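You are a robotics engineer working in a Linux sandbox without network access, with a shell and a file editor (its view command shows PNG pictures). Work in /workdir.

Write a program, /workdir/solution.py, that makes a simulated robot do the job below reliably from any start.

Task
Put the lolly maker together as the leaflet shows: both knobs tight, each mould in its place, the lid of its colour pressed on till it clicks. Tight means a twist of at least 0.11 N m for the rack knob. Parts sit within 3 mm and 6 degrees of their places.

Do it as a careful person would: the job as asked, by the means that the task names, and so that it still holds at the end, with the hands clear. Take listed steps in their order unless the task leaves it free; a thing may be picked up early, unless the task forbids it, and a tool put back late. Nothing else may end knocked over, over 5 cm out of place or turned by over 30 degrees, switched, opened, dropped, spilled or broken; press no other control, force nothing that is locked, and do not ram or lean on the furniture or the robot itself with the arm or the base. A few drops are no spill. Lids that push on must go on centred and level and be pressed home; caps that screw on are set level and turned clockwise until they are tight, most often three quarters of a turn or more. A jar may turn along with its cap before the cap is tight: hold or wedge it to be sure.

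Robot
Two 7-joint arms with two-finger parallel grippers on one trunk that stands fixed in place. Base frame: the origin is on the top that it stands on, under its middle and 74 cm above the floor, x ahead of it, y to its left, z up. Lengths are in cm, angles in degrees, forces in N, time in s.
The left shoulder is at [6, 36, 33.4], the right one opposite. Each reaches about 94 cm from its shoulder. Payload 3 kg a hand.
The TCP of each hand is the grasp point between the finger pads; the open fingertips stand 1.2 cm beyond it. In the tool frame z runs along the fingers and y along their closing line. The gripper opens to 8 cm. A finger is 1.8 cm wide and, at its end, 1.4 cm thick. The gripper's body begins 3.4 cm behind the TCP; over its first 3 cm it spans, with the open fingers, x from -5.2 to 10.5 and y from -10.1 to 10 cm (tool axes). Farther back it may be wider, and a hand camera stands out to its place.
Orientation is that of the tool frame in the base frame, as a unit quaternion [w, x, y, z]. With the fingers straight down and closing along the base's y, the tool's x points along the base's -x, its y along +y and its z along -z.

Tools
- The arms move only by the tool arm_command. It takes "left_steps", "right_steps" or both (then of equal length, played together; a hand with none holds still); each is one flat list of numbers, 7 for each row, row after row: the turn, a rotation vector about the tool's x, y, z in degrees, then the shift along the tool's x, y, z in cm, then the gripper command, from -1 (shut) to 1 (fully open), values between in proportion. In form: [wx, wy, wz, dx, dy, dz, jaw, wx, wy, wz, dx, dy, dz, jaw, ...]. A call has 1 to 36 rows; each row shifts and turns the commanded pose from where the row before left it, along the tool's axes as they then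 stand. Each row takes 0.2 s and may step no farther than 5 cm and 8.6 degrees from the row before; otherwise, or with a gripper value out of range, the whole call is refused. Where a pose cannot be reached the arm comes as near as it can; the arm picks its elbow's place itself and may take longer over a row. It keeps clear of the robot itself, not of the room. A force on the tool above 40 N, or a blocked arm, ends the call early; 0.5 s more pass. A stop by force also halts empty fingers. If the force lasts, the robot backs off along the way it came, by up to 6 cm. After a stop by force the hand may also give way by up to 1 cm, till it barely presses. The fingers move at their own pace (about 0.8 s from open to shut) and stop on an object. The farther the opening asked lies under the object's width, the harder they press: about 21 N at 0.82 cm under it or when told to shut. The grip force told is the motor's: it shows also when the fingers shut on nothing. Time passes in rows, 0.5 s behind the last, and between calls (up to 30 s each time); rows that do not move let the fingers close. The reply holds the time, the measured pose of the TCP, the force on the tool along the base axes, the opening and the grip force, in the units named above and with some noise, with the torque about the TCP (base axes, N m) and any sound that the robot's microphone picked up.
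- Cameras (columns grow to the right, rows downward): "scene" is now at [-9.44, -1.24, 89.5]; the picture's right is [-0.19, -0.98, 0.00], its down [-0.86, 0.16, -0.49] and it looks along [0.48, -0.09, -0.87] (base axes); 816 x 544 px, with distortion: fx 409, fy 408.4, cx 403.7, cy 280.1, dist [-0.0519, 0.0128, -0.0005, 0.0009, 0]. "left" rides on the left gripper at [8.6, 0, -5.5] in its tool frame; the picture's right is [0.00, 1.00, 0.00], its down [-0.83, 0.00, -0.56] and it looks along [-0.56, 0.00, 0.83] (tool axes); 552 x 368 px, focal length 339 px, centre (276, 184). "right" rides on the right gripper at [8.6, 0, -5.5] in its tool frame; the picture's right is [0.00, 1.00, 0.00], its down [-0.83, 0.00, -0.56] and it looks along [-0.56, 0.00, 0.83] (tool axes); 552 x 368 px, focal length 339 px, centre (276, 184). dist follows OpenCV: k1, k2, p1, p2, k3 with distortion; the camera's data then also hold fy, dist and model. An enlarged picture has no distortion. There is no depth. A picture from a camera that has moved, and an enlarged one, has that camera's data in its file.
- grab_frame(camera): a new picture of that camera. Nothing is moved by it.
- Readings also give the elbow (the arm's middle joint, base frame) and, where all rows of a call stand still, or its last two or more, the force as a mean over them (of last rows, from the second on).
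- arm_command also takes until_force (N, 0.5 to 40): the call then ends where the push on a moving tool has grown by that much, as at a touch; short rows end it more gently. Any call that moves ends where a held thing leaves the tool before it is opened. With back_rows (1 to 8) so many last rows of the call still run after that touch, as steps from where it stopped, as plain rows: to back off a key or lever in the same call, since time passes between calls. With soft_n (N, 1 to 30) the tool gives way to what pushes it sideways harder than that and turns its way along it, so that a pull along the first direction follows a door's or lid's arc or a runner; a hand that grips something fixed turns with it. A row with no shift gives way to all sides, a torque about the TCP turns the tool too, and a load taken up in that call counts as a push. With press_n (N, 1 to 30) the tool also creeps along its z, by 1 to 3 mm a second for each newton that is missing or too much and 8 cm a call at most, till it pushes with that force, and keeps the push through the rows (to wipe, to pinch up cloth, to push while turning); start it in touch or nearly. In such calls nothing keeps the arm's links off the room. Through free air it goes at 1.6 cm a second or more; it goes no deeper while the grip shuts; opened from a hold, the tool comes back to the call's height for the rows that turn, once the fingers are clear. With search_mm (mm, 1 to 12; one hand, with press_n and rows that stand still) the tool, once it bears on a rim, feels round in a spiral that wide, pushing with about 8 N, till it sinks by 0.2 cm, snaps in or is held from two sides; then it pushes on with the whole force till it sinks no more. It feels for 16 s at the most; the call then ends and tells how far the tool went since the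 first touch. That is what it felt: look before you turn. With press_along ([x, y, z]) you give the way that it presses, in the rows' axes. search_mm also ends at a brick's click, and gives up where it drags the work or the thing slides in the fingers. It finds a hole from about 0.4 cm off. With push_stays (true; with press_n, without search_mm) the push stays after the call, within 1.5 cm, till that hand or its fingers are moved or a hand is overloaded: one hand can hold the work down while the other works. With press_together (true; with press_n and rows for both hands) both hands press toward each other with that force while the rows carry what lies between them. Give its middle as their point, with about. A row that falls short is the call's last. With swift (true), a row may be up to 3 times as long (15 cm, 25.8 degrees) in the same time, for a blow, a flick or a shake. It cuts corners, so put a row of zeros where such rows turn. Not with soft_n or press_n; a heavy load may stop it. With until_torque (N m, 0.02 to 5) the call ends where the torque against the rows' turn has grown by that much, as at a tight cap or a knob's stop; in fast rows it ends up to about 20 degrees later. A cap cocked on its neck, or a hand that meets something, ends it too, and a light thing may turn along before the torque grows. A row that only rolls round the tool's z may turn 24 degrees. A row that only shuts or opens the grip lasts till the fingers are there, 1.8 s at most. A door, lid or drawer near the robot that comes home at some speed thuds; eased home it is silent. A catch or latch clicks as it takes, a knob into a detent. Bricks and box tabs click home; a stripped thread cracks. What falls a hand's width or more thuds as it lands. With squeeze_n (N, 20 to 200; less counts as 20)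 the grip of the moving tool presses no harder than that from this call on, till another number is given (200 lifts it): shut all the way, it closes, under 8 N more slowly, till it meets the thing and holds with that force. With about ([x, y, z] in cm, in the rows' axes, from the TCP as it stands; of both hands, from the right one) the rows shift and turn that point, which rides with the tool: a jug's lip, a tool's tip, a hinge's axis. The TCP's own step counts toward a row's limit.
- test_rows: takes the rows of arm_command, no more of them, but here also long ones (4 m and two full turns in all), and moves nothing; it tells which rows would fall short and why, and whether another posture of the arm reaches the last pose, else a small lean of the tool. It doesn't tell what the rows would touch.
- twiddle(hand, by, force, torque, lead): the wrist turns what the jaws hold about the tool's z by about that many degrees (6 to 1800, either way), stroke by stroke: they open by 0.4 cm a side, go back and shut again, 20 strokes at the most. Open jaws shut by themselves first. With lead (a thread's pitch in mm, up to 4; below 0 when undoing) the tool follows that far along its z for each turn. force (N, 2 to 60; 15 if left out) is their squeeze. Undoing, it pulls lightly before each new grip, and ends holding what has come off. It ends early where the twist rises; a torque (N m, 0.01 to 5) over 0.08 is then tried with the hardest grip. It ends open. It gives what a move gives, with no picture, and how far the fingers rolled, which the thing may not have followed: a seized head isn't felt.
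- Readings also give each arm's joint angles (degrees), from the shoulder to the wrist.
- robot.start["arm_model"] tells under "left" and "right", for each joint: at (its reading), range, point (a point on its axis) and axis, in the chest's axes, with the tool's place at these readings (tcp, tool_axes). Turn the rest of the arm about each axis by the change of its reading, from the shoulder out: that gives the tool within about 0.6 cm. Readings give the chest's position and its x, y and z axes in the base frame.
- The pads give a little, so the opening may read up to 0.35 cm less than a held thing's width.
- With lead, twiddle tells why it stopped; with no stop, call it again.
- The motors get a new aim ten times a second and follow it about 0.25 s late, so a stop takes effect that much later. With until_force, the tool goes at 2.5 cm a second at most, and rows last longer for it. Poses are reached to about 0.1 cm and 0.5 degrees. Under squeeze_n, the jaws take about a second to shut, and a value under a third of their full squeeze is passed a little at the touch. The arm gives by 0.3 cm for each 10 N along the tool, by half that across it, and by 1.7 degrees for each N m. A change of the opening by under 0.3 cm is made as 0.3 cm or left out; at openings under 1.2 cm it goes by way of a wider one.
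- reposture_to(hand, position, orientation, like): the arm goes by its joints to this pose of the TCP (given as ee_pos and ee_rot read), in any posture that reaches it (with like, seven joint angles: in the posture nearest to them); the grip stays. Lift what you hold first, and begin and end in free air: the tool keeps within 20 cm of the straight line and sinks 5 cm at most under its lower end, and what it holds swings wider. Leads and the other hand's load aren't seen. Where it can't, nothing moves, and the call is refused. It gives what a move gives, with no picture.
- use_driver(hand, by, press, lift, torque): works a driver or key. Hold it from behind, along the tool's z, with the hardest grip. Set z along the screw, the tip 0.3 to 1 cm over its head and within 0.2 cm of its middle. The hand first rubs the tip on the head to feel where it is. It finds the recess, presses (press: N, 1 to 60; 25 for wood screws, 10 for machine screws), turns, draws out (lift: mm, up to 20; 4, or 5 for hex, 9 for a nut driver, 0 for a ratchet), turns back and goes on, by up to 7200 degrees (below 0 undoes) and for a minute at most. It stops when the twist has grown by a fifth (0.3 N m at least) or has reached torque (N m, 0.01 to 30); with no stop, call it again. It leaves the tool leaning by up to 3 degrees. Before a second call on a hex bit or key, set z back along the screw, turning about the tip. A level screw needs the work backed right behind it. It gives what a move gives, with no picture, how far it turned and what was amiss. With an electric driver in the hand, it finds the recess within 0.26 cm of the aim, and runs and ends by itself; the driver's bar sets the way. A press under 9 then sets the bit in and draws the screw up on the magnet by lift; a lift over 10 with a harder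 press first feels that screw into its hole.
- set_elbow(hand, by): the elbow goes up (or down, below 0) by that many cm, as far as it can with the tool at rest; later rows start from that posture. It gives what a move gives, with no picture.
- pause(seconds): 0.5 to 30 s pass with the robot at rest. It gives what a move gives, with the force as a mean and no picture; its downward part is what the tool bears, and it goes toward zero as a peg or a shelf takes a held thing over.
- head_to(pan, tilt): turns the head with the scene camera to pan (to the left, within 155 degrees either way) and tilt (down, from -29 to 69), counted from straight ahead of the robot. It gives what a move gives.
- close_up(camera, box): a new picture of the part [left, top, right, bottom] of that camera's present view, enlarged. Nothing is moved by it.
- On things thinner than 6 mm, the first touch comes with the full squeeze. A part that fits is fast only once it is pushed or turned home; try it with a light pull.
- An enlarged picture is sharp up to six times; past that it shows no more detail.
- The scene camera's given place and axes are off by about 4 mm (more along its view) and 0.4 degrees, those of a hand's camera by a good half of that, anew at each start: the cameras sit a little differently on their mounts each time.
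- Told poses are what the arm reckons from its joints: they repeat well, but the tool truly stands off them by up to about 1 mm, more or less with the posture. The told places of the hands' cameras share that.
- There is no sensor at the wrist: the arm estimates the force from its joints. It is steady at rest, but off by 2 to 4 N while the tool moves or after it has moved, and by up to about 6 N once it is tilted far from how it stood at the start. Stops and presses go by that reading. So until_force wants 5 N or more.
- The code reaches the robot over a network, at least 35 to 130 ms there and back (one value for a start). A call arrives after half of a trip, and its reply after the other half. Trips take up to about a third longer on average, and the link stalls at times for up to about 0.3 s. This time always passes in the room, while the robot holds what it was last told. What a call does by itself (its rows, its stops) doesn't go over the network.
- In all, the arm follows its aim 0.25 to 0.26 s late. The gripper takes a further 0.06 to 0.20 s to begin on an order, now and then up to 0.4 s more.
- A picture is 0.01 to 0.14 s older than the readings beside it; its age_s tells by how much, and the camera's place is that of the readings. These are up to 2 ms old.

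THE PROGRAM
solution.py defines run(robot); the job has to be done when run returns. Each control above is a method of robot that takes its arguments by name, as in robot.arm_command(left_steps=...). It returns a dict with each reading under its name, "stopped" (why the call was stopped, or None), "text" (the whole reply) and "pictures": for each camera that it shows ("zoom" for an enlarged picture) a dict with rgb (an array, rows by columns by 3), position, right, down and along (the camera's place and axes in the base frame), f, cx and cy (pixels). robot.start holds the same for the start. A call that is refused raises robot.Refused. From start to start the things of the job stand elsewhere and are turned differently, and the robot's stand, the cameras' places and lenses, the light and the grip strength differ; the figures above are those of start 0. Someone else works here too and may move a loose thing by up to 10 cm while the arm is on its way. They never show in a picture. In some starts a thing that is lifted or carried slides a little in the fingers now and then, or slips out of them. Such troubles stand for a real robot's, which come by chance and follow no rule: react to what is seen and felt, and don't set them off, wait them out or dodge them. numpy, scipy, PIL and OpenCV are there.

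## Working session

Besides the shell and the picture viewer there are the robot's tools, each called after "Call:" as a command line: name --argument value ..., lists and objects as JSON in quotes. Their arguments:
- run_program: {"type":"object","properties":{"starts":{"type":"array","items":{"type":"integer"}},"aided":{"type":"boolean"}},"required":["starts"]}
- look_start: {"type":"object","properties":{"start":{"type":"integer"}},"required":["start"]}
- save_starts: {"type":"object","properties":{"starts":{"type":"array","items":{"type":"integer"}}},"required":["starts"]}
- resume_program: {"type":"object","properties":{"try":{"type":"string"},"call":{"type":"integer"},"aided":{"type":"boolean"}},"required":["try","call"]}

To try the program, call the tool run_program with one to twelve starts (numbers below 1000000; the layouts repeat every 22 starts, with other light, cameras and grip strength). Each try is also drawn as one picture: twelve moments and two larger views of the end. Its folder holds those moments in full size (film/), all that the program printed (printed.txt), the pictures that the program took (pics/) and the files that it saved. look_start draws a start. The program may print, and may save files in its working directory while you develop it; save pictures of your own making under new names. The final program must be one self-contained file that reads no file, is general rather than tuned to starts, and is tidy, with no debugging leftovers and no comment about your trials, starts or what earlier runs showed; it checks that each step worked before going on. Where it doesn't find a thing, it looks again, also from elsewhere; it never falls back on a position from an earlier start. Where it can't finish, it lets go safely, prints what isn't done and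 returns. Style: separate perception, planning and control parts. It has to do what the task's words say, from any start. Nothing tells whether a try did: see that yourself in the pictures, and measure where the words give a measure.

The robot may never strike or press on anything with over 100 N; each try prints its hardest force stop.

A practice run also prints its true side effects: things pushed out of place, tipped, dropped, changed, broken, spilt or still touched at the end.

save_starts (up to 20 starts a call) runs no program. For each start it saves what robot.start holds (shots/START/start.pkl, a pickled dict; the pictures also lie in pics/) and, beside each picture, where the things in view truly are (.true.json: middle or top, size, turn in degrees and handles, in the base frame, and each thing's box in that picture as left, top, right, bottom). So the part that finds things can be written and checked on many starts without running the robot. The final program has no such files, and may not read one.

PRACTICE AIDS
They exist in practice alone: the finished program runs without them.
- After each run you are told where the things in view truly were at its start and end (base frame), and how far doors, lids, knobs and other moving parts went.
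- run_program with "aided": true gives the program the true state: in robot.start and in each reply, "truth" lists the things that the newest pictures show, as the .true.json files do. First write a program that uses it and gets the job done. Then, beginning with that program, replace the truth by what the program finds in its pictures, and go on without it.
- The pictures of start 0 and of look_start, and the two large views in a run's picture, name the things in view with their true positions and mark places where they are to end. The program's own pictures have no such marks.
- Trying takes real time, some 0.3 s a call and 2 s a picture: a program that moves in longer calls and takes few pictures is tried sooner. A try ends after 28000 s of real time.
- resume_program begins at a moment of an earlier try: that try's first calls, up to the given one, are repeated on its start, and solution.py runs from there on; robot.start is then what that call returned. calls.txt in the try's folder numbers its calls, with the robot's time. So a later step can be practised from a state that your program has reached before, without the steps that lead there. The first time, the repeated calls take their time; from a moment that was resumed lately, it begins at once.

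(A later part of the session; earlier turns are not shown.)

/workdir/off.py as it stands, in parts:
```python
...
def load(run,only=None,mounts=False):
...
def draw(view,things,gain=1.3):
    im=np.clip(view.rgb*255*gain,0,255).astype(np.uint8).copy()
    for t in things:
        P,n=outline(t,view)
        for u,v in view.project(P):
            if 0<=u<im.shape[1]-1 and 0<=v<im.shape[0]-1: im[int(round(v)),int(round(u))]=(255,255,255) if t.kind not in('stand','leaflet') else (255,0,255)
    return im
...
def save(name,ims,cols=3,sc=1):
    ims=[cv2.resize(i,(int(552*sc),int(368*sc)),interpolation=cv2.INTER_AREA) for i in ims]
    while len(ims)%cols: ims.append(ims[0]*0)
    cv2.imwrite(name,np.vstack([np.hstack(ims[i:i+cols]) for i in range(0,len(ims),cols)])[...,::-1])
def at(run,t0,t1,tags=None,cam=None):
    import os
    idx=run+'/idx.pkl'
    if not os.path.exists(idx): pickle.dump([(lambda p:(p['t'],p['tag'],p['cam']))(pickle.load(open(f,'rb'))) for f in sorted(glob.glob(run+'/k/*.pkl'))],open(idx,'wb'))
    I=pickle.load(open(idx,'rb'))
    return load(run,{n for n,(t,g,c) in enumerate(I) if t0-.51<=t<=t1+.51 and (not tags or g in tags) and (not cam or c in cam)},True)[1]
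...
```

```bash
cd /workdir && cat src/25_grips.py
```

```text
# ======================================================================
# Planning: grips and ways to them
# ======================================================================

# What a grip is good for: putting the thing in its place, passing it to the other hand, or only moving it.
PLACE, PASS, MOVE = "place", "pass", "move"
DETOUR = {PLACE: 2.0, PASS: 6.0, MOVE: 14.0}


@dataclass(eq=False)
class Grip:
    """A way to hold a thing."""
    use: str
    tool: Pose      # in the thing's frame
    width: float
    gap: float      # the opening on the way there
    cost: float
    lean: float = 0.0
    skew: Pose = HOME    # how far the hand comes askew; the pads square the thing up as they close

    @property
    def holds(self):
        """The thing's pose in the closed hand."""
        return self.skew @ self.tool.inverse()


def grips_across(use, site, width, leans, spares, backs=(0.0,), cost=0.0):
    """Grips that close across a thing's axis, at the height site(lean), from all round."""
    return [Grip(use, Pose((0, 0, site(lean)), pointing_down(roll, lean)) @ Pose((0, 0, -back)), width, width + spare,
                 cost + abs(lean) / 14 * (use == PLACE) + (spares[0] - spare) + 2.5 * back, lean)
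            for lean in sorted({*leans, *(-lean for lean in leans)})
            for roll in range(0, 360, 15) for spare in spares for back in backs]


def tips_at(height):
    """The site at which the lowest corner of a leaning finger comes down to the height."""
    return lambda lean: height + FINGERTIP * np.cos(np.radians(lean)) + 0.9 * abs(np.sin(np.radians(lean)))


def grips_along(radius, z, width, gaps, nods=(0,), twists=(0,)):
    """Grips that close along a thing's axis, for a thing that lies in a narrow place."""
    grips = []
    for roll, side, gap, nod, twist in itertools.product(range(0, 360, 15), (-90, 90), gaps, nods, twists):
        square = Pose(direction(roll) * radius + z * Z, turn(Z, roll) @ turn(Y, -90) @ turn(Z, side))
        skew = Pose(R=turn(X, nod) @ turn(Z, twist))
        grips.append(Grip(MOVE, square @ skew, width, gap, 1 + (abs(nod) + abs(twist)) / 20 + gaps[0] - gap, skew=skew))
    return grips


SIDEWAYS = (85, 100, 115, 130, 145, 160, 180)
GRIPS = {
    "rack": [Grip(PLACE, Pose((x, y, 0.9), pointing_down(yaw, lean)), 2.68, 4.2, abs(lean) / 7 + (yaw * y < 0), lean)
             for x in (-2.8, 2.8) for y in (-2.9, 2.9) for yaw in (-90, 90) for lean in (0, -10, 10, -20, 20)],
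    "knob": [*grips_across(PLACE, tips_at(0.25), 2.62, (0, 8, 16, 26, 36, 48), (2.2, 1.2), (0.0, 0.3)),
             *grips_across(PASS, lambda lean: 0.9, 2.62, SIDEWAYS[:5], (2.2, 1.2), (0.3, 0.7, 1.0))],
    "mould": [*grips_across(PLACE, tips_at(4.25), 3.35, (0, 10, 20, 32), (2.0, 1.1)),
              *grips_across(PLACE, lambda lean: 5.6, 3.35, (45, 58), (2.0, 1.1), (0.0, 0.3), 4.0),
              *grips_across(PASS, lambda lean: 1.7, 2.8, SIDEWAYS, (2.2, 1.2), (0.1, 0.45)),
              *grips_across(MOVE, lambda lean: 4.0, 3.1, (45, 58, 72, 85), (2.2, 1.2), (0.0, 0.4)),
              *grips_along(1.45, MOULD_HEIGHT / 2, MOULD_HEIGHT, (8.0,))],
    "lid": [*grips_across(PLACE, tips_at(0.95), 1.45, (0, 10, 20, 32), (2.2, 1.2)),
            *grips_across(PASS, lambda lean: -3.2, 0.5, SIDEWAYS, (2.4, 1.4)),
            *grips_across(PASS, lambda lean: -4.2, 0.5, SIDEWAYS, (2.4, 1.4), (0.0, 0.5), 1.0),
            *grips_across(PASS, lambda lean: -2.3, 0.5, SIDEWAYS[:4], (2.4, 1.4), (0.0, 0.6), 1.0),
            *grips_across(PASS, lambda lean: -0.15, 4.2, SIDEWAYS[:3], (1.6, 1.0), cost=4.0),
            *grips_across(MOVE, lambda lean: 2.4, 1.45, (45, 60, 75, 90, 105), (2.0, 1.0), (0.0, 0.5)),
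            *grips_along(2.2, -0.1, 1.0, (3.0, 2.4), (0, -12, 12, -24, 24), (0, -20, 20))],
}
FINGER_POINTS = np.vstack([box.surface(0.7) for box in finger_boxes(1e-3)])
BODY_POINTS = np.vstack([box.surface(1.3) for box in HAND_BODY])
HAND_POINTS = np.vstack([FINGER_POINTS, BODY_POINTS[BODY_POINTS[:, 2] > -9]])
HAND_SIDES = np.outer(np.sign(HAND_POINTS[:, 1]) * (np.arange(len(HAND_POINTS)) < len(FINGER_POINTS)), Y)


def squeeze_cost(tools, gaps, way, solids, floors):
    """What it costs that the open hand passes near things on its way to each pose; infinite if it would touch."""
    points = np.array([tool(HAND_POINTS + gap / 2 * HAND_SIDES) for tool, gap in zip(tools, gaps)])
    room = np.where(points[..., 2].min(1) > 0.08, 1.0, 0.0)
    for back in (0, 0.7, 1.5, 2.5, 4, 6):
        alive = np.flatnonzero(room > 0.15)
        if len(alive):
            passing = points[alive] + back * way
            room[alive] = (np.minimum(room[alive], distance_to(solids, passing, 1.0).min(1))
                           * (distance_to(floors, passing, 0.5).min(1) > 0.08))
    return np.where(room > 0.15, 1.2 / np.maximum(room, 0.1) - 1.2, np.inf)


@dataclass
class Reach:
    """How one hand gets to a pose: it travels to the posture q and goes straight on from there."""
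    hand: str
    index: int
    tool: Pose
    gap: float
    way: np.ndarray
    q: np.ndarray
    cost: float
    grip: Grip = None


def cheapest(choices):
    return min((choice for choice in choices if choice), key=lambda choice: choice.cost, default=None)


class Planner:
    """Chooses grips, and poses for putting things down and for passing them from hand to hand."""

    def __init__(self, motion):
        self.motion, self.world, self.arms = motion, motion.world, motion.arms

    def reach(self, hand, tools, gaps, costs, things, way=Z, load=None, other_q=None, extra=None):
        """The cheapest way for a hand to any of the tool poses, or None.

        The hand comes against the direction way, with the load if there is one. The other arm is
        parked, or stands at other_q; extra(index) gives any further cost of a pose.
        """
        floors = [thing for thing in things if thing.kind == "tray" or (thing.kind == "rack" and thing.fast)]
        solids, floors = solids_of(thing for thing in things if thing not in floors), solids_of(floors)
        if other_q is not None:
            other = other_hand(hand)
            solids += hand_boxes(self.arms.chains[other].pose(other_q), self.arms.gap(other))
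        space = self.motion.space(hand, Motion.PARKED if other_q is None else other_q, load)
        costs = np.array(costs, float)
        for batch in np.array_split(np.arange(len(tools)), len(tools) // 200 + 1) if len(tools) else ():
            costs[batch] += squeeze_cost([tools[k] for k in batch], np.take(gaps, batch), way, solids, floors)
        order, best = [k for k in np.argsort(costs, kind="stable") if np.isfinite(costs[k])], None
        while order and not (best and best.cost < costs[order[0]] + 2.5):
            batch, order = order[:40], order[40:]
            index, q, effort = space.postures([tools[k] for k in batch], self.arms.joints(hand), travelling=False)
            if not len(q):
                continue
            index, (hover, cramp) = np.take(batch, index), self._hover(space, q, way)
            for cost, k, q in sorted(zip(costs[index] + effort + cramp, index, hover), key=lambda entry: entry[0]):
                if cost >= (best.cost if best else np.inf):
                    break
                best = cheapest([best, Reach(hand, k, tools[k], gaps[k], way, q, cost + (extra(k) if extra else 0.0))])
        return best

    @staticmethod
    def _hover(space, q, way):
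        """Backs each posture away until the arm has room to travel, or as far as it can; and what that costs."""
        hover, cost = q.copy(), np.full(len(q), np.inf)
        lack, follows = np.full(len(q), 5.0), np.ones(len(q), bool)
        for _ in range(7):
            q, solved = space.chain.shifted(q, np.minimum(lack, 5)[:, None] * way)
            (room, height), margin = space.rooms(q), space.chain.margin(q)
            follows &= solved
            lack = np.maximum(2.5 - np.minimum(room, height), 0)
            now = np.where(follows & (room > 1.2) & (margin > 2.5), lack + 8 / (margin + 1), np.inf)
            hover[now < cost], cost = q[now < cost], np.minimum(now, cost)
            if (lack * follows).max() < 0.3:
                break
        return hover, cost

    def pick(self, thing, seat=None, shunned=()):
        """The way to the best grip on a loose thing that is to go to the seat, or just elsewhere; or None."""
        frame = thing.pose if thing.kind == "rack" else axis_pose(thing.pose.p, thing.pose.axis)
        grips = [grip for grip in GRIPS[thing.kind] if (frame.R @ grip.tool.axis)[2] < -0.62]
        tools = [frame @ grip.tool for grip in grips]
        costs = [grip.cost + DETOUR[grip.use] + (grip.use != PLACE) * angle_between(tool.axis, -Z) / 15
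                 + 4 * abs(tool.R[2, 1]) + 3 * sum(norm(tool.R - old.R).max() < 0.4 for old in shunned)
                 for grip, tool in zip(grips, tools)]
        things = self.world.others(thing) + [thing] * (thing.kind != "rack")
        placings = {}

        def placing_cost(hand, grip):
            if grip.use != PLACE or not grip.lean or seat is None:
                return 0.0
            key = hand, grip if thing.kind == "rack" else grip.lean
            if key not in placings:
                placings[key] = self.place(hand, thing.at(grip.holds), seat, grip.width, without=thing)
            return min(placings[key].cost - DETOUR[PLACE] if placings[key] else np.inf, DETOUR[MOVE])

        def along(way):
            skin = thing.pose(SKIN[thing.kind])
            room = distance_to(solids_of(self.world.others(thing)), skin + np.arange(9)[:, None, None] * way, 0.3).min(1)
            cost = 8 * (room.min() < room[0] - 0.3) + 2 * (way[2] < 1) * max(9 - self.world.table.room(thing.centre + 12 * way), 3)
            return cheapest(self.reach(hand, tools, [grip.gap for grip in grips], np.add(costs, cost), things, way,
                                       extra=lambda k, hand=hand: placing_cost(hand, grips[k])) for hand in HANDS)

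        best = along(Z) or cheapest(along(direction(heading, 35)) for heading in range(0, 360, 60))
        return best and replace(best, grip=grips[best.index])

    def in_the_way(self, thing):
        """The loose things that bar the grip which would serve if the thing lay alone."""
        cleared = copy.copy(self.world)
        cleared.loose = [thing]
        reach = Planner(Motion(self.arms, cleared)).pick(thing)
        if not reach:
            return []
        swept = [box for back in (0, 3, 6) for box in hand_boxes(reach.tool.shifted(back * reach.way), reach.gap)]
        rooms = {other: distance_to(swept, other.pose(SKIN[other.kind])).min() for other in self.world.loose if other is not thing}
        return [other for other, room in rooms.items() if room < np.clip(min(rooms.values()) + 0.1, 0.2, 5)]

    def place(self, hand, held, seat, width, without=None):
        """The way to bring a held thing to its seat on the stand, turned as suits the hand; or None."""
        rolls = (0, 180) if held.kind == "rack" else range(0, 360, 10)
        spares = (1.5,) if held.kind == "rack" else (1.4, 0.8)
        choices = [(self.world.stand.pose @ seat @ flat_pose(0, 0, 0, roll) @ held.pose.inverse(), width + spare,
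                    spares[0] - spare) for roll in rolls for spare in spares]
        return self.reach(hand, *zip(*choices), self.world.others(without), load=held)

    def set_down(self, hand, held, width):
        """The way to put a held thing on a free part of the table, upright if the grip allows it; or None."""
        world = self.world
        spots = world.table.grid(4, 9)
        low, high = (distance_to(solids_of(world.others()), spots + z * Z, 20) for z in (0.4, 6))
        costs = np.maximum(13 - high, 0) / 2 + norm(spots - world.stand.pose.p) / 12
        free = [k for k in np.argsort(costs) if low[k] > norm(SKIN[held.kind]).max() + 1.5][:24:2]
        upright = swing(held.pose.axis, -Z)
        choices = []
        for k, yaw, stands in itertools.product(free, range(0, 360, 45), (True, False)):
            rot = pointing_down(yaw) @ upright if stands else pointing_down(yaw)
            lowest = min((held.pose(SKIN[held.kind]) @ rot[2]).min(), (FINGER_POINTS @ rot[2]).min() - 0.2)
            if rot[2, 2] < -0.5:
                choices.append((Pose(spots[k] - lowest * Z, rot), width + 1.5, costs[k] + 4 * (stands == (held.kind == "lid"))))
        return self.reach(hand, *zip(*choices), world.others(), load=held) if choices else None

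    def take_over(self, giver, giver_q):
        """The way for the other hand to take what the giver holds, or None."""
        held = self.world.held[giver]
        thing = held.at(self.arms.chains[giver].pose(giver_q) @ held.pose)
        grips = [grip for grip in GRIPS[thing.kind] if grip.use == PLACE and not grip.lean]
        best = self.reach(other_hand(giver), [thing.pose @ grip.tool for grip in grips], [grip.gap for grip in grips],
                          [grip.cost for grip in grips], self.world.others() + [thing], thing.pose.axis, other_q=giver_q)
        return best and replace(best, grip=grips[best.index])

    def meeting(self, giver):
        """The posture in which the giver offers its thing to the other hand, or None."""
        world, chains, held = self.world, self.arms.chains, self.world.held[giver]
        across = unit(chains[other_hand(giver)].shoulder - chains[giver].shoulder)
        middle = (chains["left"].shoulder + chains["right"].shoulder) / 2 * (1, 1, 0)
        tools, costs = [], []
        for ahead, aside, height, yaw, pitch in itertools.product((38, 46), (-5, 5), (7, 11, 16), range(0, 360, 30),
                                                                  (0, -20, 20, -40, 40, -60, 60, -80, 80)):
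            rot = pointing_down(yaw, pitch)
            axis, place = rot @ held.pose.axis, middle + vec(ahead, aside, world.ceiling + height)
            if axis[2] > -0.1 and axis @ across > 0.6 * norm(axis[:2]):
                tools.append(Pose(place - rot @ held.centre, rot))
                costs.append(height / 5 + (abs(pitch) / 60) ** 2 + (angle_between(axis, Z) / 60) ** 2 - axis @ across
                             + max(12 - world.table.room(place), 0) / 4)
        if not tools:
            return None
        order, offers = np.argsort(costs)[:160], []
        for cost, q in self.motion.choices(giver, [tools[k] for k in order], np.take(costs, order))[:30]:
            found = len(offers) < 5 and self.take_over(giver, q)
            if found:
                offers.append((cost + found.cost, q))
        return min(offers, key=lambda offer: offer[0])[1] if offers else None

    def at_stand(self, hand, at, yaws, gap, other_q=None):
        """The way for an empty hand, fingers down, to a point of the stand."""
        tools = [self.world.stand.pose @ Pose(at, pointing_down(yaw)) for yaw in yaws]
        return self.reach(hand, tools, [gap] * len(tools), [0.0] * len(tools), self.world.others(), other_q=other_q)
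```

```bash
cd /workdir && cat src/40_scout.py; cat lg.sh; cat ed.py
```

```text
# ======================================================================
# The job: looking round
# ======================================================================

# How a held thing may lie off its grip: cm along, degrees about (across it, the closing line, its axis).
PLAY = {"rack": (0.3, 0.04, 0.5, 0.7, 6, 0.7), "knob": (0.1, 0.02, 0.3, 0.3, 6, 0.3),
        "mould": (0.3, 0.04, 0.5, 0.7, 5, 0.7), "lid": (0.3, 0.04, 0.5, 0.7, 5, 40)}


class Scout:
    """Moves the cameras about and keeps the world up to date."""

    def __init__(self, eyes, motion):
        self.eyes, self.motion, self.arms, self.world = eyes, motion, motion.arms, motion.world
        self.plan = None

    def look_from(self, hand, poses, costs, at=None, width=None):
        """A view from the easiest of the tool poses, as a list that is empty if none can be reached."""
        self.motion.park(other_hand(hand))
        for _, q in self.motion.choices(hand, poses, costs)[:8:3]:
            try:
                self.motion.go(hand, q)
            except Trouble as trouble:
                print(f"Looking from elsewhere: {trouble}.")
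                continue
            self.arms.rest(hand)
            return [self.eyes.look(hand, at, width)]
        return []

    def handiest(self, point, distance):
        def cost(hand):
            choices = self.motion.choices(hand, *viewpoints(point, distance, [], solids_of(self.world.standing)))
            return (choices[0][0] if choices else 99) + 200 * (hand in self.world.held)
        return min(HANDS, key=cost)

    def look_round(self, point, distance, count, earlier=(), hand=None):
        """Views of a point from different sides."""
        hand, views = hand or self.handiest(point, distance), []
        for _ in range(count):
            views += self.look_from(hand, *viewpoints(point, distance, [*earlier, *views], solids_of(self.world.standing)))
        return views

    def look_over(self, spots, distance, count, earlier=()):
        spots = [spot + 2.5 * Z for spot in spots]
        order = sorted(((self.handiest(spot, distance), spot) for spot in spots), key=lambda entry: (entry[0], entry[1][1]))
        return [view for hand, spot in order
                for view in self.look_round(spot, distance, count, views_of(spot, earlier), hand)]

    def overview(self):
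        for hand in HANDS:
            self.motion.park(hand)
        return self.eyes.look("scene")

    def get_bearings(self):
        """Finds the table, the leaflet and the stand, calibrates the cameras and reads the leaflet."""
        world = self.world
        _TAG[0] = "wide"  #DEV
        views = [self.overview()]
        world.table = Table(views[0])
        guess = find_large("leaflet", views, world.table)
        if guess:
            views += self.look_round((guess.thing.pose @ LEAFLET_FACE)((0, LEAFLET_SIZE[1] / 2, 0)), 50, 2)
        for spacing in (None, 30):
            if spacing:
                views += self.look_over(world.table.grid(spacing, 8), 52, 1)
            leaflet = find_large("leaflet", views, world.table)
            stand = leaflet and find_large("stand", views, world.table, [leaflet.thing])
            if stand and stand.good and leaflet.support > 0.35:
                break
        if not stand:
            raise Trouble("the leaflet or the stand is not to be found")
        log("leaflet", leaflet.thing.pose.p, leaflet.thing.pose.yaw, leaflet.support, "stand", stand.thing.pose.p, stand.thing.pose.yaw, stand.support)  #DEV
        world.leaflet, world.stand, world.ceiling = leaflet.thing, stand.thing, CLUTTER_TOP
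        _TAG[0] = "cal"  #DEV
        views = self.calibrate("left") + self.calibrate("right")
        self.calibrate_scene()
        _TAG[0] = "leaflet"  #DEV
        self.find_front(views)
        self.read_leaflet()

    def calibrate(self, hand):
        """Learns how a hand's camera sits on its mount, from views of the stand on several sides."""
        world, camera = self.world, self.eyes.cameras[hand]
        for _ in range(3):
            middle, yaw = world.stand.pose.p, world.stand.pose.yaw
            views = []
            for heading, elevation, distance, aside in ((45, 56, 28, 9), (45, 56, 28, -9), (110, 50, 28, 0),
                                                        (200, 80, 36, 0), (290, 54, 27, 0)):
                poses = [viewing(middle + aside * direction(yaw + 135), yaw + heading + more, elevation, distance + farther)
                         for more in (0, -20, 20) for farther in (0, 4, 8)]
                views += self.look_from(hand, poses, np.arange(len(poses)) * 0.7, middle, 36)
            found = fit(world.stand, views, (3, 3, 0.05, 0.05, 0.05, 40), (1.2, 0.8, 0.5, 0.3, 0.2, 0.12, 0.1), learn=camera)
            log("calibrated", hand, len(views), found.thing.pose.p, found.thing.pose.yaw, found.support, camera.mount.p, rotvec(camera.mount.R))  #DEV
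            if found.support > 0.8 and len(views) > 3:
                self.put_stand(found.thing.pose)
                camera.slack = 0.07
                return views
            camera.mount = Pose()
            self.find_stand([self.overview()])
        return views

    def calibrate_scene(self):
        self.overview()
        view, stand = self.eyes.look("scene", self.world.stand.centre, 40), self.world.stand
        shifted = fit(stand, [view], (3, 3, 0.02, 0.01, 0.01, 2), (2.0, 1.3, 0.8, 0.5, 0.3))
        view.camera.mount = Pose(view.told.local(view.told.p + stand.centre - shifted.thing.centre))
        log("scene", stand.centre - shifted.thing.centre, shifted.support)  #DEV
        if fit(stand, [view], (0.03,) * 6, learn=view.camera).good:
            view.camera.slack = 0.25
        else:
            view.camera.mount = Pose()

    def put_stand(self, pose):
        """Notes where the stand is; its front is taken to face much as before."""
        before = self.world.stand.pose.yaw
        self.world.stand = self.world.stand.at(flat_pose(*pose.p[:2], 0, before + (pose.yaw - before + 90) % 180 - 90))

    def fit_stand(self, views):
        world = self.world
        held = [world.in_hand(hand, self.arms.pose(hand)) for hand in world.held]
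        found = fit(world.stand, views, (0.6, 0.6, 0.02, 0.01, 0.01, 3), around=world.loose + held, attached=world.mounted)
        log("  stand", found.thing.pose.p - world.stand.pose.p, found.thing.pose.yaw - world.stand.pose.yaw, "sup", found.support, found.seen)  #DEV
        return found

    def check_stand(self, view):
        """Corrects the stand's place from a hand's view; if that is blocked, the scene camera tells if it has moved."""
        stand, found = self.world.stand, self.fit_stand([view])
        if found.seen > 0.1:
            moved = found.support < 0.4
            if not moved:
                self.put_stand(found.thing.pose)
        else:
            found = self.fit_stand([self.eyes.look("scene", stand.centre, 40)])
            moved = found.seen > 0.2 and (found.support < 0.3 or norm(found.thing.centre - stand.centre) > 0.6)
        if moved:
            raise Trouble("the stand is not where it was")

    def find_stand(self, views):
        """Finds the stand, wherever it has got to."""
        world, has_rack = self.world, any(thing.kind == "rack" for thing in self.world.mounted)
        found = self.fit_stand(views_of(world.stand.centre, views))
        if found.support < 0.5:
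            found = find_large("rack" if has_rack else "stand", views, world.table, [world.leaflet], (POST_TOP * has_rack,))
        if found:
            self.put_stand(found.thing.pose)

    def find_front(self, views):
        """Turns the stand's frame so that its front, the side with the blue stripe, faces along -y."""
        world = self.world
        side = stripe_side(world.stand, views)
        for hand, heading in itertools.product(HANDS, (90, 270)):
            if side:
                break
            middle, yaw = world.stand.pose.p, world.stand.pose.yaw
            views += self.look_from(hand, [viewing(middle, yaw + heading, 38, d) for d in (28, 34, 40)], (0, 1, 2), middle, 28)
            side = stripe_side(world.stand, views)
        if not side:
            side = -np.sign(world.leaflet.pose.R[:, 1] @ world.stand.pose.R[:, 1])
            print("The stand's stripe does not show; its front is taken to face the way the leaflet does.")
        if side > 0:
            world.stand = world.stand.at(world.stand.pose @ flat_pose(0, 0, 0, 180))

    def read_leaflet(self):
        world = self.world
        left, right, bottom, top = PLAN_PANEL
        for hand, distance in itertools.product(HANDS[::-1], (36, 46)):
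            panel = (world.leaflet.pose @ LEAFLET_FACE)(((left + right) / 2, (bottom + top) / 2, 0))
            ways = [(aside, elevation) for aside in (0, -25, 25) for elevation in (45, 55, 65)]
            poses = [viewing(panel, world.leaflet.pose.yaw + 90 + aside, elevation, distance) for aside, elevation in ways]
            for view in self.look_from(hand, poses, np.arange(len(ways)) * 0.2):
                found = fit(world.leaflet, [view], (1, 1, 0.02, 0.01, 0.01, 2), (1.2, 0.8, 0.5, 0.3))
                self.plan = read_plan(self.eyes.look(hand, panel, 24), found.thing)
                log("plan", self.plan, found.support, found.thing.pose.p, found.thing.pose.yaw)  #DEV
                if self.plan:
                    return
        raise Trouble("the leaflet cannot be read")

    def missing(self):
        """How many of the job's things are not accounted for."""
        wanted = {("rack", None): 1, ("knob", None): len(STUDS)}
        wanted.update({(kind, colour): self.plan.count(colour) for kind in ("mould", "lid") for colour in COLOURS})
        return sum(max(number - self.world.count(*key), 0) for key, number in wanted.items())

    def survey(self, doubtful=(), thorough=False):
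        """Looks at the doubtful places and wherever something new shows; if thorough, all over the table too."""
        world = self.world
        _TAG[0] = "survey"  #DEV
        views = [view for point in doubtful for view in self.look_round(point, 24, 2)]
        wide = self.overview()
        places = coloured_places(wide, world.table, world.others())
        extent = np.vstack([places, world.stand.centre, *(thing.centre for thing in world.loose)])
        scene = self.eyes.look("scene", (extent.min(0) + extent.max(0)) / 2, 1.1 * norm(np.ptp(extent, axis=0)) + 20)
        views = [scene] + views + self.look_over(spots_covering(places, 12), 32, 2, views)
        self.take_stock(views)
        for sweep in (False, True, False)[:3 if thorough else 1]:
            if self.missing():
                if sweep:
                    spots = spots_covering(unseen_places(views, world.table, world.standing), 13)
                else:
                    spots = spots_covering(np.vstack([coloured_places(view, world.table, world.others()) for view in views]), 9)[:4]
                log("missing", self.missing(), "sweep", sweep, np.array(spots))  #DEV
                views += self.look_over(spots, 38 if sweep else 26, 1 if sweep else 2, views)
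                self.take_stock(views)

    def take_stock(self, views):
        """Renews the world from views of the table."""
        world = self.world
        self.find_stand(views)
        self.find_fixtures(views)
        world.mounted = [thing for thing in world.mounted if not is_gone(world.on_stand(thing), views)]
        racks = [thing for thing in world.loose if thing.kind == "rack"]
        remembered, world.loose = [thing for thing in world.loose if thing not in racks], []
        if not world.count("rack"):
            found = find_large("rack", views, world.table, [world.leaflet], (0.0, 1.8, POST_TOP))
            world.loose = [refine(found.thing, views_of(found.thing.centre, views), (), (1, 1, 1, 5, 5, 5)).thing] if found else racks
        world.loose += find_parts(views, world.table, world.others(), remembered)
        for t in world.fixtures + world.loose: log("  stock", t, t.centre, "tilt", t.pose.tilt, "head", heading_of(t.pose.axis) if t.pose.tilt > 10 else t.pose.yaw)  #DEV
        log("mounted", len(world.mounted), "loose", len(world.loose))  #DEV

    def find_fixtures(self, views):
        """Finds the lids' holders on their tray, and the other tray; those that the views show badly stay as they were."""
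        world, fixtures = self.world, []
        for k, kind in enumerate(("holders", "tray")):
            found = find_large(kind, views, world.table, [world.leaflet, *fixtures])
            before = world.fixtures[2 * k:2 * k + 1]
            if found and not (before and (not found.good or norm(found.thing.centre - before[0].centre) < 1.5)):
                before = [found.thing]
            fixtures += [piece for thing in before for piece in (thing, *(other.at(thing.pose) for other in ATTACHED.get(kind, ())))]
        world.fixtures = fixtures

    def confirm(self, thing, hand, strict):
        """Looks at a loose thing from the hand that is about to take it, and returns it as it is now known."""
        world = self.world
        _TAG[0] = "confirm"  #DEV
        view = self.eyes.look(hand, thing.centre, 34 if thing.kind == "rack" else 18)
        around = world.others(thing)
        alone = fit(thing, [view], (0.5, 0.5, 0.5, 5, 5, 5), around=around)
        shift = norm(np.cross(alone.thing.centre - thing.centre, unit(thing.centre - view.pose.p)))
        log("  confirm", thing, thing.centre, "shift", shift, "sup", alone.support, alone.seen, "share", explained(thing, [view], [evidence(view, thing.colour)])[1])  #DEV
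        if is_gone(alone.thing, [view]) or (strict and alone.seen > 0.25 and (shift > 0.6 or alone.support < 0.45)):
            raise Trouble(f"the {thing} is not where it was")
        found = refine(thing, [view, *thing.views[:3]], around, (0.5, 0.5, 0.5, 8, 8, 8))
        log("     joint", found.thing.centre, "tilt", found.thing.pose.tilt, "sup", found.support)  #DEV
        if found.support < 0.3:
            return thing
        world.loose[world.loose.index(thing)] = found.thing
        return found.thing

    def check_held(self, hand, views):
        """Corrects how the thing lies in the hand: between the pads it can slide and swing, but not go sideways."""
        world, tool = self.world, self.arms.pose(hand)
        thing, around = world.in_hand(hand, tool), world.others()
        hinge = tool.R[:, 1]
        across = unit(np.cross(hinge, thing.pose.axis + 0.01 * tool.axis))
        axes = np.column_stack([across, hinge, np.cross(across, hinge)])
        fits = []
        for slide, swung, roll in ((0, 0, 0), (0, 0, 90), (0.6, 0, 45), (0, 18, 0), (0, -18, 0), (0.4, 40, 0), (0.4, -40, 0)):
            start = tool.shifted(-slide * Z) @ Pose(R=turn(Y, swung)) @ world.held[hand].pose
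            start = start @ flat_pose(0, 0, 0, roll * (thing.kind == "lid"))
            fits.append((fit(thing.at(start), views, PLAY[thing.kind], (0.6, 0.4, 0.25, 0.15, 0.1), around, axes=axes), swung))
            if fits[-1][0].support > 0.75 or fits[0][0].seen < 0.08:
                break
        found, _ = max(fits, key=lambda entry: entry[0].support - 0.15 * bool(entry[1]))
        log("  held", tool.local(found.thing.centre) - tool.local(thing.centre), rotvec(tool.R.T @ found.thing.pose.R @ thing.pose.R.T @ tool.R), "sup", found.support, found.seen, len(fits), "gap", self.arms.gap(hand))  #DEV
        if found.support > 0.4:
            world.held[hand] = thing.at(tool.inverse() @ found.thing.pose)

    def check_seated(self, thing, hand):
        """Looks at a thing of the stand from a hand above it, and returns how high over its place it is."""
        world = self.world
        _TAG[0] = "seated"  #DEV
        view = self.eyes.look(hand)
        self.check_stand(view)
        expected = world.on_stand(thing)
        around = world.loose + [world.stand] + [world.on_stand(other) for other in world.mounted if other is not thing]
        freedom = (0.3, 0.3, 1, 3, 3, 3) if thing.kind == "rack" else (0.06, 0.06, 1, 1, 1, 1)
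        found = fit(expected, [view], freedom, around=around)
        log("  seated", thing, found.thing.centre - expected.centre, "tilt", found.thing.pose.tilt, "sup", found.support, found.seen)  #DEV
        if is_gone(found.thing, [view]) or (found.seen > 0.2 and found.support < 0.3) or found.thing.pose.tilt > 3:
            raise Trouble(f"the {thing} does not sit in its place")
        return found.thing.centre[2] - expected.centre[2]
#!/bin/bash
# lg.sh run from to  : log lines between times, without stock/large
awk -v a=$2 -v b=$3 '{t=substr($1,2)+0; if(t>=a&&t<=b)print}' /workdir/$1/log.txt | grep -v " stock \| large " | grep -v "^[^ ]* *[a-z_]* *{.stops so far[^}]*N.}$" | sed 's/-0\.0,/0,/g; s/-0\.0\]/0]/g; s/\.0,/,/g; s/, /,/g; s/   */ /g' | sed -E 's/([0-9]\.[0-9]{2})[0-9]+/\1/g' | sed 's/STOP stopped in row/STOP row/; s/the force on the tool changed by as much as was asked/force/; s/arm_command //' | cut -c1-${4:-170}
import glob
def sub(old,new,count=1):
    hits=[(f,open(f).read()) for f in sorted(glob.glob('/workdir/src/*.py'))]; hits=[(f,s) for f,s in hits if old in s]
    n=sum(s.count(old) for f,s in hits); assert n==count or (count==0 and n),(n,old[:80])
    for f,s in hits: open(f,'w').write(s.replace(old,new))
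def span(start,end,new):
    hits=[(f,open(f).read()) for f in sorted(glob.glob('/workdir/src/*.py'))]; hits=[(f,s) for f,s in hits if start in s]
    assert len(hits)==1 and hits[0][1].count(start)==1,(len(hits),start); f,s=hits[0]; a=s.index(start); b=s.index(end,a+1) if end else len(s)
    open(f,'w').write(s[:a]+new+s[b:])
```

```bash
cd /workdir && ls runs | tail -20; ./lg.sh runs/024_start46 1240 1325 190
```

```text
022_start5
023_start13
024_start44
024_start46
024_start47
024_start48
024_start50
024_start51
024_start52
024_start53
024_start55
024_start57
024_start58
024_start65
025_start0
025_start1
025_start2
025_start3
025_start4
025_start5
[1240] {'heard': 'snap','stops so far': '1,the hardest at 54 N'}
[1240] press 12 [44.21,7.47,9.62] [-1.5,2.4,11.4]
[1245] stand [-0.02,0.06,0] 0.17 sup 0.63 0.34
[1245] seated yellow lid [0.03,-0.04,-0.01] tilt 0.55 sup 0.99 0.68
[1245] STEP the green lid at the back right
[1245] pick green lid [71.45,33.29,5.46] tilt 0.0 left place 0 1.45 3.65 cost 4.07 [-10.9,33.06,14.65,102.86,-11.15,45.5,-125.06]
[1252] confirm green lid [71.45,33.29,5.46] shift 0.03 sup 1.0 0.84 share 0.85
[1252] joint [71.46,33.26,5.42] tilt 0.0 sup 0.89
[1257] advance left short [0.02,0.01,0.06] force [0.3,-0.2,1.0]
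[1258] closed left gap 1.39 for 1.45 force [-0.1,0.2,1.0]
[1261] held [-0.24,0.01,0.11] [0.06,0.15,-30.0] sup 0.94 0.49 1 gap 1.39
[1261] STEP the green lid at the back right
[1261] place left [49.2,10.64,9.66] tilt 0.16 2.85 cost 1.18 [-9.42,4.95,39.71,136.21,-4.66,40.1,-134.05]
[1266] held [-0.3,0.01,0.38] [0.08,0.63,-0.51] sup 1.0 0.5 1 gap 1.39
[1266] stand [-0.04,-0.05,-0.01] -0.18 sup 0.75 0.3
[1272] advance left short [0.01,0.03,0.06] force [0.9,0.2,0.4]
[1272] held [0.16,0,-0.01] [-0.02,-0.16,-3.16] sup 0.78 0.12 1 gap 1.48
[1272] stand [-0.03,0,-0.01] -0.18 sup 0.57 0.21
[1281] sunk [0.11,-0.08,0.02] force [0.9,0.2,4.3]
[1283] press 12 [49.49,10.56,9.99] [0.4,0.5,11.5]
[1285] press 20 [49.54,10.48,9.97] [-2.9,1.8,21.7]
[1287] press 30 [49.55,10.48,9.95] [-4.4,1.3,29.8]
[1292] stand [0.05,-0.05,-0.01] 0.24 sup 0.64 0.33
[1292] seated green lid [0.02,-0.03,0.02] tilt 0.24 sup 0.74 0.63
[1292] STEP the green lid at the back right
[1296] stand [0.05,0.05,0.0] -0.01 sup 0.6 0.32
[1302] advance left short [-0.01,0.02,-0.04] force [-0.9,0.1,3.9]
[1303] closed left gap 1.41 for 1.45 force [-0.4,-0.5,3.9]
[1305] press 12 [49.03,10.51,9.63] [-1,-1.3,9.6]
[1307] press 20 [49.06,10.46,9.62] [-2.5,1.2,17.8]
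[1309] press 30 [49.16,10.43,9.61] [-4.1,1,29.6]
[1313] stand [0,0.02,0.01] 0.0 sup 0.65 0.3
[1313] seated green lid [0,0,0.08] tilt 0.48 sup 1.0 0.48
[1313] STEP the green lid at the front left
[1313] pick green lid [66.07,38.3,2.19] tilt 100.6 left pass -100 0.5 2.9 cost 7.13 [-17.25,24.61,13.13,116.67,-9.44,39.73,-78.0]
[1320] confirm green lid [66.07,38.3,2.19] shift 0.02 sup 0.99 1.0 share 0.84
[1320] joint [66.06,38.29,2.18] tilt 100.52 sup 0.96
```

```bash
cd /workdir && for r in 46 47 48 51 65; do echo == $r; grep -E "press |heard" runs/024_start$r/log.txt | sed 's/-0\.0,/0,/g' | cut -c1-110 | tail -22; done
```

```text
== 46
[1186]     arm_command STOP stopped in row 10 (left hand): the force on the tool changed by as much as was ask
[1188]   press 12 [39.34, 4.49, 9.43] [0.4, -0.6, 7.6]
[1240]     arm_command   {'heard': 'snap', 'stops so far': '1, the hardest at 54 N'}
[1240]   press 12 [44.21, 7.47, 9.62] [-1.5, 2.4, 11.4]
[1283]   press 12 [49.49, 10.56, 9.99] [0.4, 0.5, 11.5]
[1285]   press 20 [49.54, 10.48, 9.97] [-2.9, 1.8, 21.7]
[1287]   press 30 [49.55, 10.48, 9.95] [-4.4, 1.3, 29.8]
[1305]   press 12 [49.03, 10.51, 9.63] [-1.0, -1.3, 9.6]
[1307]   press 20 [49.06, 10.46, 9.62] [-2.5, 1.2, 17.8]
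[1309]   press 30 [49.16, 10.43, 9.61] [-4.1, 1.0, 29.6]
[1394]     arm_command   {'heard': 'snap', 'stops so far': '1, the hardest at 54 N'}
[1394]   press 12 [42.58, -0.18, 9.51] [-1.4, -5.2, 13.3]
[1446]     arm_command   {'heard': 'snap', 'stops so far': '1, the hardest at 54 N'}
[1446]   press 12 [47.39, 2.59, 9.58] [-1.8, 2.3, 12.1]
[1528]     arm_command   {'heard': 'snap', 'stops so far': '1, the hardest at 54 N'}
[1528]   press 12 [52.06, 5.71, 9.46] [0.3, -3.6, 13.1]
== 47
[1135]     arm_command   {'heard': 'snap', 'stops so far': '2, the hardest at 399 N'}
[1135]   press 12 [37.67, 0.91, 9.5] [-1.2, 1.6, 13.6]
[1216]     arm_command   {'heard': 'snap', 'stops so far': '2, the hardest at 399 N'}
[1216]   press 12 [39.56, 6.27, 9.54] [0.1, -0.2, 11.7]
[1268]     arm_command   {'heard': 'snap', 'stops so far': '2, the hardest at 399 N'}
[1268]   press 12 [41.61, 11.42, 9.51] [-0.7, 1.2, 13.0]
[1346]     arm_command   {'heard': 'snap', 'stops so far': '2, the hardest at 399 N'}
[1346]   press 12 [42.82, -0.99, 9.54] [0.9, -1.8, 11.5]
[1424]     arm_command STOP stopped in row 10 (right hand): the force on the tool changed by as much as was as
[1426]   press 12 [44.88, 4.27, 9.44] [-1.3, -0.5, 11.3]
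[1567]     arm_command   {'heard': 'snap', 'stops so far': '2, the hardest at 399 N'}
[1567]   press 12 [46.97, 9.36, 9.6] [-1.2, 2.1, 12.1]
== 48
[1255]     arm_command STOP stopped in row 10 (left hand): the force on the tool changed by as much as was ask
[1257]   press 12 [36.32, 4.98, 9.45] [-0.1, 3.7, 12.3]
[1300]     arm_command STOP stopped in row 10 (left hand): the force on the tool changed by as much as was ask
[1302]   press 12 [40.97, 8.2, 9.52] [-0.5, 2.8, 13.2]
[1348]     arm_command STOP stopped in row 10 (left hand): the force on the tool changed by as much as was ask
[1350]   press 12 [45.64, 11.51, 9.37] [-0.7, 0.4, 8.7]
[1432]     arm_command   {'heard': 'snap'}
[1432]   press 12 [39.87, 0.49, 9.48] [-0.9, -1.8, 14.3]
[1519]     arm_command   {'heard': 'snap'}
[1519]   press 12 [44.31, 3.62, 9.47] [-0.4, -3.5, 11.5]
[1605]     arm_command   {'heard': 'snap'}
[1605]   press 12 [48.76, 6.8, 9.44] [1.1, -1.7, 12.2]
== 51
[1218]     arm_command STOP stopped in row 10 (left hand): the force on the tool changed by as much as was ask
[1220]   press 12 [34.62, 2.14, 9.5] [1.1, 0.6, 8.9]
[1265]     arm_command   {'heard': 'snap'}
[1265]   press 12 [38.35, 6.08, 9.51] [1.5, 3.7, 11.5]
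[1312]     arm_command   {'heard': 'snap'}
[1312]   press 12 [42.54, 10.13, 9.39] [0.9, 1.9, 12.6]
[1360]     arm_command STOP stopped in row 10 (left hand): the force on the tool changed by as much as was ask
[1362]   press 12 [38.59, -1.87, 9.83] [-0.9, 1.7, 11.7]
[1440]     arm_command STOP stopped in row 10 (right hand): the force on the tool changed by as much as was as
[1442]   press 12 [42.65, 2.19, 9.36] [-0.4, -3.7, 13.2]
[1524]     arm_command   {'heard': 'snap'}
[1524]   press 12 [46.47, 6.04, 9.37] [-0.6, -4.0, 13.3]
== 65
[1258]     arm_command   {'heard': 'snap', 'stops so far': 1}
[1258]   press 12 [37.48, 5.87, 9.37] [-0.8, -0.7, 10.6]
[1302]     arm_command STOP stopped in row 10 (left hand): the force on the tool changed by as much as was ask
[1304]   press 12 [42.02, 9.02, 9.42] [-0.7, 1.0, 13.1]
[1346]     arm_command   {'heard': 'snap', 'stops so far': 1}
[1346]   press 12 [46.74, 12.2, 9.41] [-0.3, 1.1, 9.8]
[1422]     arm_command   {'heard': 'snap', 'stops so far': 1}
[1422]   press 12 [40.89, 1.29, 9.38] [-1.6, -4.2, 12.1]
[1568]     arm_command   {'heard': 'snap', 'stops so far': 1}
[1568]   press 12 [45.32, 4.22, 9.56] [-0.9, 1.5, 12.1]
[1643]     arm_command   {'heard': 'snap', 'stops so far': 1}
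[1643]   press 12 [49.99, 7.42, 9.53] [-1.3, -1.9, 12.3]
```

```bash
cd /workdir && ls runs/024_start46 | head -20; cat runs/024_start46/printed.txt | tail -40 | cut -c1-400; awk '$2>=1270 && $2<=1312' runs/024_start46/calls.txt | head -5; head -3 runs/024_start46/calls.txt | cut -c1-200
```

```text
calls.txt
film
film.png
k
log.txt
pics
printed.txt
solution.py
truth.pkl
The lolly maker is put together.
553 1272.3 s arm_command
554 1272.7 s grab_frame
555 1274.3 s arm_command
556 1275.5 s arm_command
557 1276.7 s arm_command
1 1.5 s reposture_to
2 2.9 s reposture_to
3 4.3 s reposture_to
```

```bash
cd /workdir && awk '{t=substr($1,2)+0; if(t>=1266&&t<=1313)print}' runs/024_start46/log.txt | cut -c1-260; sed -n 553,575p runs/024_start46/calls.txt; python - <<'E'
import pickle
t=pickle.load(open('/workdir/runs/024_start46/truth.pkl','rb'))
print(type(t), t if t is None else str(t)[:600])
E
cat devhead.py devtail.py d0.py off.py
```

```text
[1266]     arm_command   {'stops so far': '1, the hardest at 54 N'}
[1266]   held [-0.3, 0.01, 0.38] [0.08, 0.63, -0.51] sup 1.0 0.5 1 gap 1.39
[1266]   stand [-0.04, -0.05, -0.01] -0.18 sup 0.75 0.3
[1268]     arm_command   {'stops so far': '1, the hardest at 54 N'}
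[1272]     arm_command   {'stops so far': '1, the hardest at 54 N'}
[1272]   advance left short [0.01, 0.03, 0.06] force [0.9, 0.2, 0.4]
[1272]   held [0.16, 0.0, -0.01] [-0.02, -0.16, -3.16] sup 0.78 0.12 1 gap 1.48
[1272]   stand [-0.03, -0.0, -0.01] -0.18 sup 0.57 0.21
[1274]     arm_command   {'stops so far': '1, the hardest at 54 N'}
[1276]     arm_command   {'stops so far': '1, the hardest at 54 N'}
[1277]     arm_command   {'stops so far': '1, the hardest at 54 N'}
[1278]     arm_command   {'stops so far': '1, the hardest at 54 N'}
[1281]     arm_command   {'stops so far': '1, the hardest at 54 N'}
[1281]   sunk [0.11, -0.08, 0.02] force [0.9, 0.2, 4.3]
[1283]     arm_command   {'stops so far': '1, the hardest at 54 N'}
[1283]   press 12 [49.49, 10.56, 9.99] [0.4, 0.5, 11.5]
[1285]     arm_command   {'stops so far': '1, the hardest at 54 N'}
[1285]   press 20 [49.54, 10.48, 9.97] [-2.9, 1.8, 21.7]
[1287]     arm_command   {'stops so far': '1, the hardest at 54 N'}
[1287]   press 30 [49.55, 10.48, 9.95] [-4.4, 1.3, 29.8]
[1289]     arm_command   {'stops so far': '1, the hardest at 54 N'}
[1292]     arm_command   {'stops so far': '1, the hardest at 54 N'}
[1292]   stand [0.05, -0.05, -0.01] 0.24 sup 0.64 0.33
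[1292]   seated green lid [0.02, -0.03, 0.02] tilt 0.24 sup 0.74 0.63
[1292] STEP the green lid at the back right
[1294]     reposture_to   {'stops so far': '1, the hardest at 54 N'}
[1296]     arm_command   {'stops so far': '1, the hardest at 54 N'}
[1296]   stand [0.05, 0.05, 0.0] -0.01 sup 0.6 0.32
[1297]     arm_command   {'stops so far': '1, the hardest at 54 N'}
[1300]     arm_command   {'stops so far': '1, the hardest at 54 N'}
[1302]     arm_command   {'stops so far': '1, the hardest at 54 N'}
[1302]   advance left short [-0.01, 0.02, -0.04] force [-0.9, 0.1, 3.9]
[1303]     arm_command   {'stops so far': '1, the hardest at 54 N'}
[1303]   closed left gap 1.41 for 1.45 force [-0.4, -0.5, 3.9]
[1305]     arm_command   {'stops so far': '1, the hardest at 54 N'}
[1305]   press 12 [49.03, 10.51, 9.63] [-1.0, -1.3, 9.6]
[1307]     arm_command   {'stops so far': '1, the hardest at 54 N'}
[1307]   press 20 [49.06, 10.46, 9.62] [-2.5, 1.2, 17.8]
[1309]     arm_command   {'stops so far': '1, the hardest at 54 N'}
[1309]   press 30 [49.16, 10.43, 9.61] [-4.1, 1.0, 29.6]
[1311]     arm_command   {'stops so far': '1, the hardest at 54 N'}
[1313]     arm_command   {'stops so far': '1, the hardest at 54 N'}
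[1313]   stand [0.0, 0.02, 0.01] 0.0 sup 0.65 0.3
[1313]   seated green lid [-0.0, -0.0, 0.08] tilt 0.48 sup 1.0 0.48
[1313] STEP the green lid at the front left
[1313] pick green lid [66.07, 38.3, 2.19] tilt 100.6 left pass -100 0.5 2.9 cost 7.13 [-17.25, 24.61, 13.13, 116.67, -9.44, 39.73, -78.0]
553 1272.3 s arm_command
554 1272.7 s grab_frame
555 1274.3 s arm_command
556 1275.5 s arm_command
557 1276.7 s arm_command
558 1278.1 s arm_command
559 1280.9 s arm_command
560 1282.9 s arm_command
561 1284.9 s arm_command
562 1286.9 s arm_command
563 1289.1 s arm_command
564 1291.9 s arm_command
565 1292.2 s grab_frame
566 1294.5 s reposture_to
567 1295.7 s arm_command
568 1296.0 s grab_frame
569 1297.3 s arm_command
570 1300.3 s arm_command
571 1301.6 s arm_command
572 1303.0 s arm_command
573 1305.0 s arm_command
574 1307.0 s arm_command
575 1309.0 s arm_command
<class 'NoneType'> None
import time as _time, pickle as _pickle
_LOG=[None]; _T=[0.0]; _T0=_time.time()
def log(*a):
    import numpy as np
    s=' '.join(str(np.round(x,2).tolist()) if isinstance(x,(np.ndarray,float,np.floating)) else str(x) for x in a)
    if _LOG[0]: _LOG[0].write(f'[{_T[0]:.0f}] {s}\n'); _LOG[0].flush()
    else: print(s)
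_N=[0]; _TAG=['']; _TRUTH=[None]
def _keep(view,picture,name,mask):
    import os,cv2
    os.makedirs('k',exist_ok=True); view.n=_N[0]; _N[0]+=1
    p={k:v for k,v in picture.items() if k!='rgb'}
    p.update(cam=name,mask=mask,tag=_TAG[0],t=_T[0],mount=(view.camera.mount.p,view.camera.mount.R),tint=view.camera.tint,png=cv2.imencode('.png',picture['rgb'])[1])
    w=_JOB[0].world; f=lambda t:(t.kind,t.colour,t.pose.p,t.pose.R); p['world']=dict(stand=w.stand and f(w.stand),mounted=[*map(f,w.mounted)],loose=[*map(f,w.loose)],fixtures=[*map(f,w.fixtures)],held={h:f(t) for h,t in w.held.items()},leaflet=w.leaflet and f(w.leaflet),tools={h:(_JOB[0].arms.pose(h).p,_JOB[0].arms.pose(h).R) for h in ('left','right')})
    _pickle.dump(p,open(f'k/{view.n:03d}.pkl','wb'))
_VERB=[0]


def _cmp(T,parts):
    out=[]; used=set()
    for t in T:
        if not any(k in t['name'] for k in ('mould','lid','knob')) or 'rack' in t['name'].split()[-1]: continue
        c=vec(*t['centre']); k=[p for p in parts if p.kind in t['name'] and (p.colour in t['name'] or p.kind=='knob')]
        p=min(k,key=lambda p:norm(p.centre-c),default=None)
        if p is None or norm(p.centre-c)>.45 or abs(p.pose.tilt-t['tilt'])>6: out.append(f"BAD {t['name']} {np.round(c,1)} T{t['tilt']} got {p and np.round(p.centre,1)} {p and round(p.pose.tilt)}")
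        if p is not None and norm(p.centre-c)<3: used.add(p)
    return out+[f'EXTRA {p} {np.round(p.centre,1)} {p.pose.tilt:.0f}' for p in parts if p not in used and p.kind!='rack']


def _begin(robot,job):
    _LOG[0]=open('log.txt','w'); _pickle.dump(robot.start.get('truth'),open('truth.pkl','wb')); _JOB[0]=job
_JOB=[None]

from core import *
import pickle,glob,time
np.set_printoptions(linewidth=200,suppress=True,precision=2)
def load(run,only=None,mounts=False):
    import os
    cams={'scene':Camera('scene',.6),'left':Camera('left',.25),'right':Camera('right',.25)}; V=[]
    for n,f in enumerate(sorted(glob.glob(run+'/k/*.pkl'))):
        if only is not None and n not in only: continue
        p=pickle.load(open(f,'rb')); p['rgb']=cv2.imdecode(p['png'],1); c=cams[p['cam']]
        if mounts: c.mount=Pose(*p['mount']); c.tint=p['tint']; c.slack=.05 if norm(c.mount.p)>0 else c.slack
        v=View(p,c); m=p['mask']; v.mask_robot([Box(Pose(a,b),h) for a,b,h in m[0]] if isinstance(m[0],list) else [] if m[0] is None else hand_boxes(v.told@CAMERA_IN_TOOL.inverse(),m[0],False),*m[1:]); v.world=unpack(p.get('world')); v.tag,v.n,v.t=p['tag'],n,p['t']; V.append(v)
    return (pickle.load(open(run+'/truth.pkl','rb')) if os.path.exists(run+'/truth.pkl') else None),V,cams
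def pic(v,gain=1.3): return np.clip(v.rgb*255*gain,0,255).astype(np.uint8)
def draw(view,things,gain=1.3):
    im=np.clip(view.rgb*255*gain,0,255).astype(np.uint8).copy()
    for t in things:
        P,n=outline(t,view)
        for u,v in view.project(P):
            if 0<=u<im.shape[1]-1 and 0<=v<im.shape[0]-1: im[int(round(v)),int(round(u))]=(255,255,255) if t.kind not in('stand','leaflet') else (255,0,255)
    return im
def classes(v):
    m=v.maps; c=lambda k,col:m[k][...,None]*np.array(col)
    im=c('red',(255,0,0))+c('yellow',(255,255,0))+c('green',(0,255,0))+c('blue',(0,80,255))+c('wood',(120,70,30))+c('table',(30,70,60))+c('white',(200,200,200))+c('slate',(90,0,110))
    return (np.clip(im,0,255)*v.open[...,None]).astype(np.uint8)
def save(name,ims,cols=3,sc=1):
    ims=[cv2.resize(i,(int(552*sc),int(368*sc)),interpolation=cv2.INTER_AREA) for i in ims]
    while len(ims)%cols: ims.append(ims[0]*0)
    cv2.imwrite(name,np.vstack([np.hstack(ims[i:i+cols]) for i in range(0,len(ims),cols)])[...,::-1])
def at(run,t0,t1,tags=None,cam=None):
    import os
    idx=run+'/idx.pkl'
    if not os.path.exists(idx): pickle.dump([(lambda p:(p['t'],p['tag'],p['cam']))(pickle.load(open(f,'rb'))) for f in sorted(glob.glob(run+'/k/*.pkl'))],open(idx,'wb'))
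    I=pickle.load(open(idx,'rb'))
    return load(run,{n for n,(t,g,c) in enumerate(I) if t0-.51<=t<=t1+.51 and (not tags or g in tags) and (not cam or c in cam)},True)[1]
def tool_of(v): return v.told@CAMERA_IN_TOOL.inverse()

def unpack(d):
    if not d: return None
    w=World(); f=lambda e:e and Thing(e[0],e[1],Pose(e[2],e[3])); w.stand,w.leaflet=f(d['stand']),f(d['leaflet']); w.mounted,w.loose,w.fixtures=([*map(f,d[k])] for k in('mounted','loose','fixtures')); w.held={h:f(t) for h,t in d['held'].items()}
    w.tools={h:Pose(*e) for h,e in d['tools'].items()}; w.inhand=[w.in_hand(h,w.tools[h]) for h in w.held]; return w
```

```bash
cd /workdir && python - <<'E'
from off import *
V=at('runs/024_start46',1261,1314)
ims=[]
for v in V:
    w=v.world; print(v.t,v.tag,v.camera.name if hasattr(v.camera,'name') else '')
    ims.append(draw(v,w.inhand,1.4))
save('/tmp/a.png',ims,3,1)
E
```

```text
1260.7 held left
1266.4 aim left
1272.3 aim left
1291.9 seated left
1295.7 grasp left
1313.2 seated left
```

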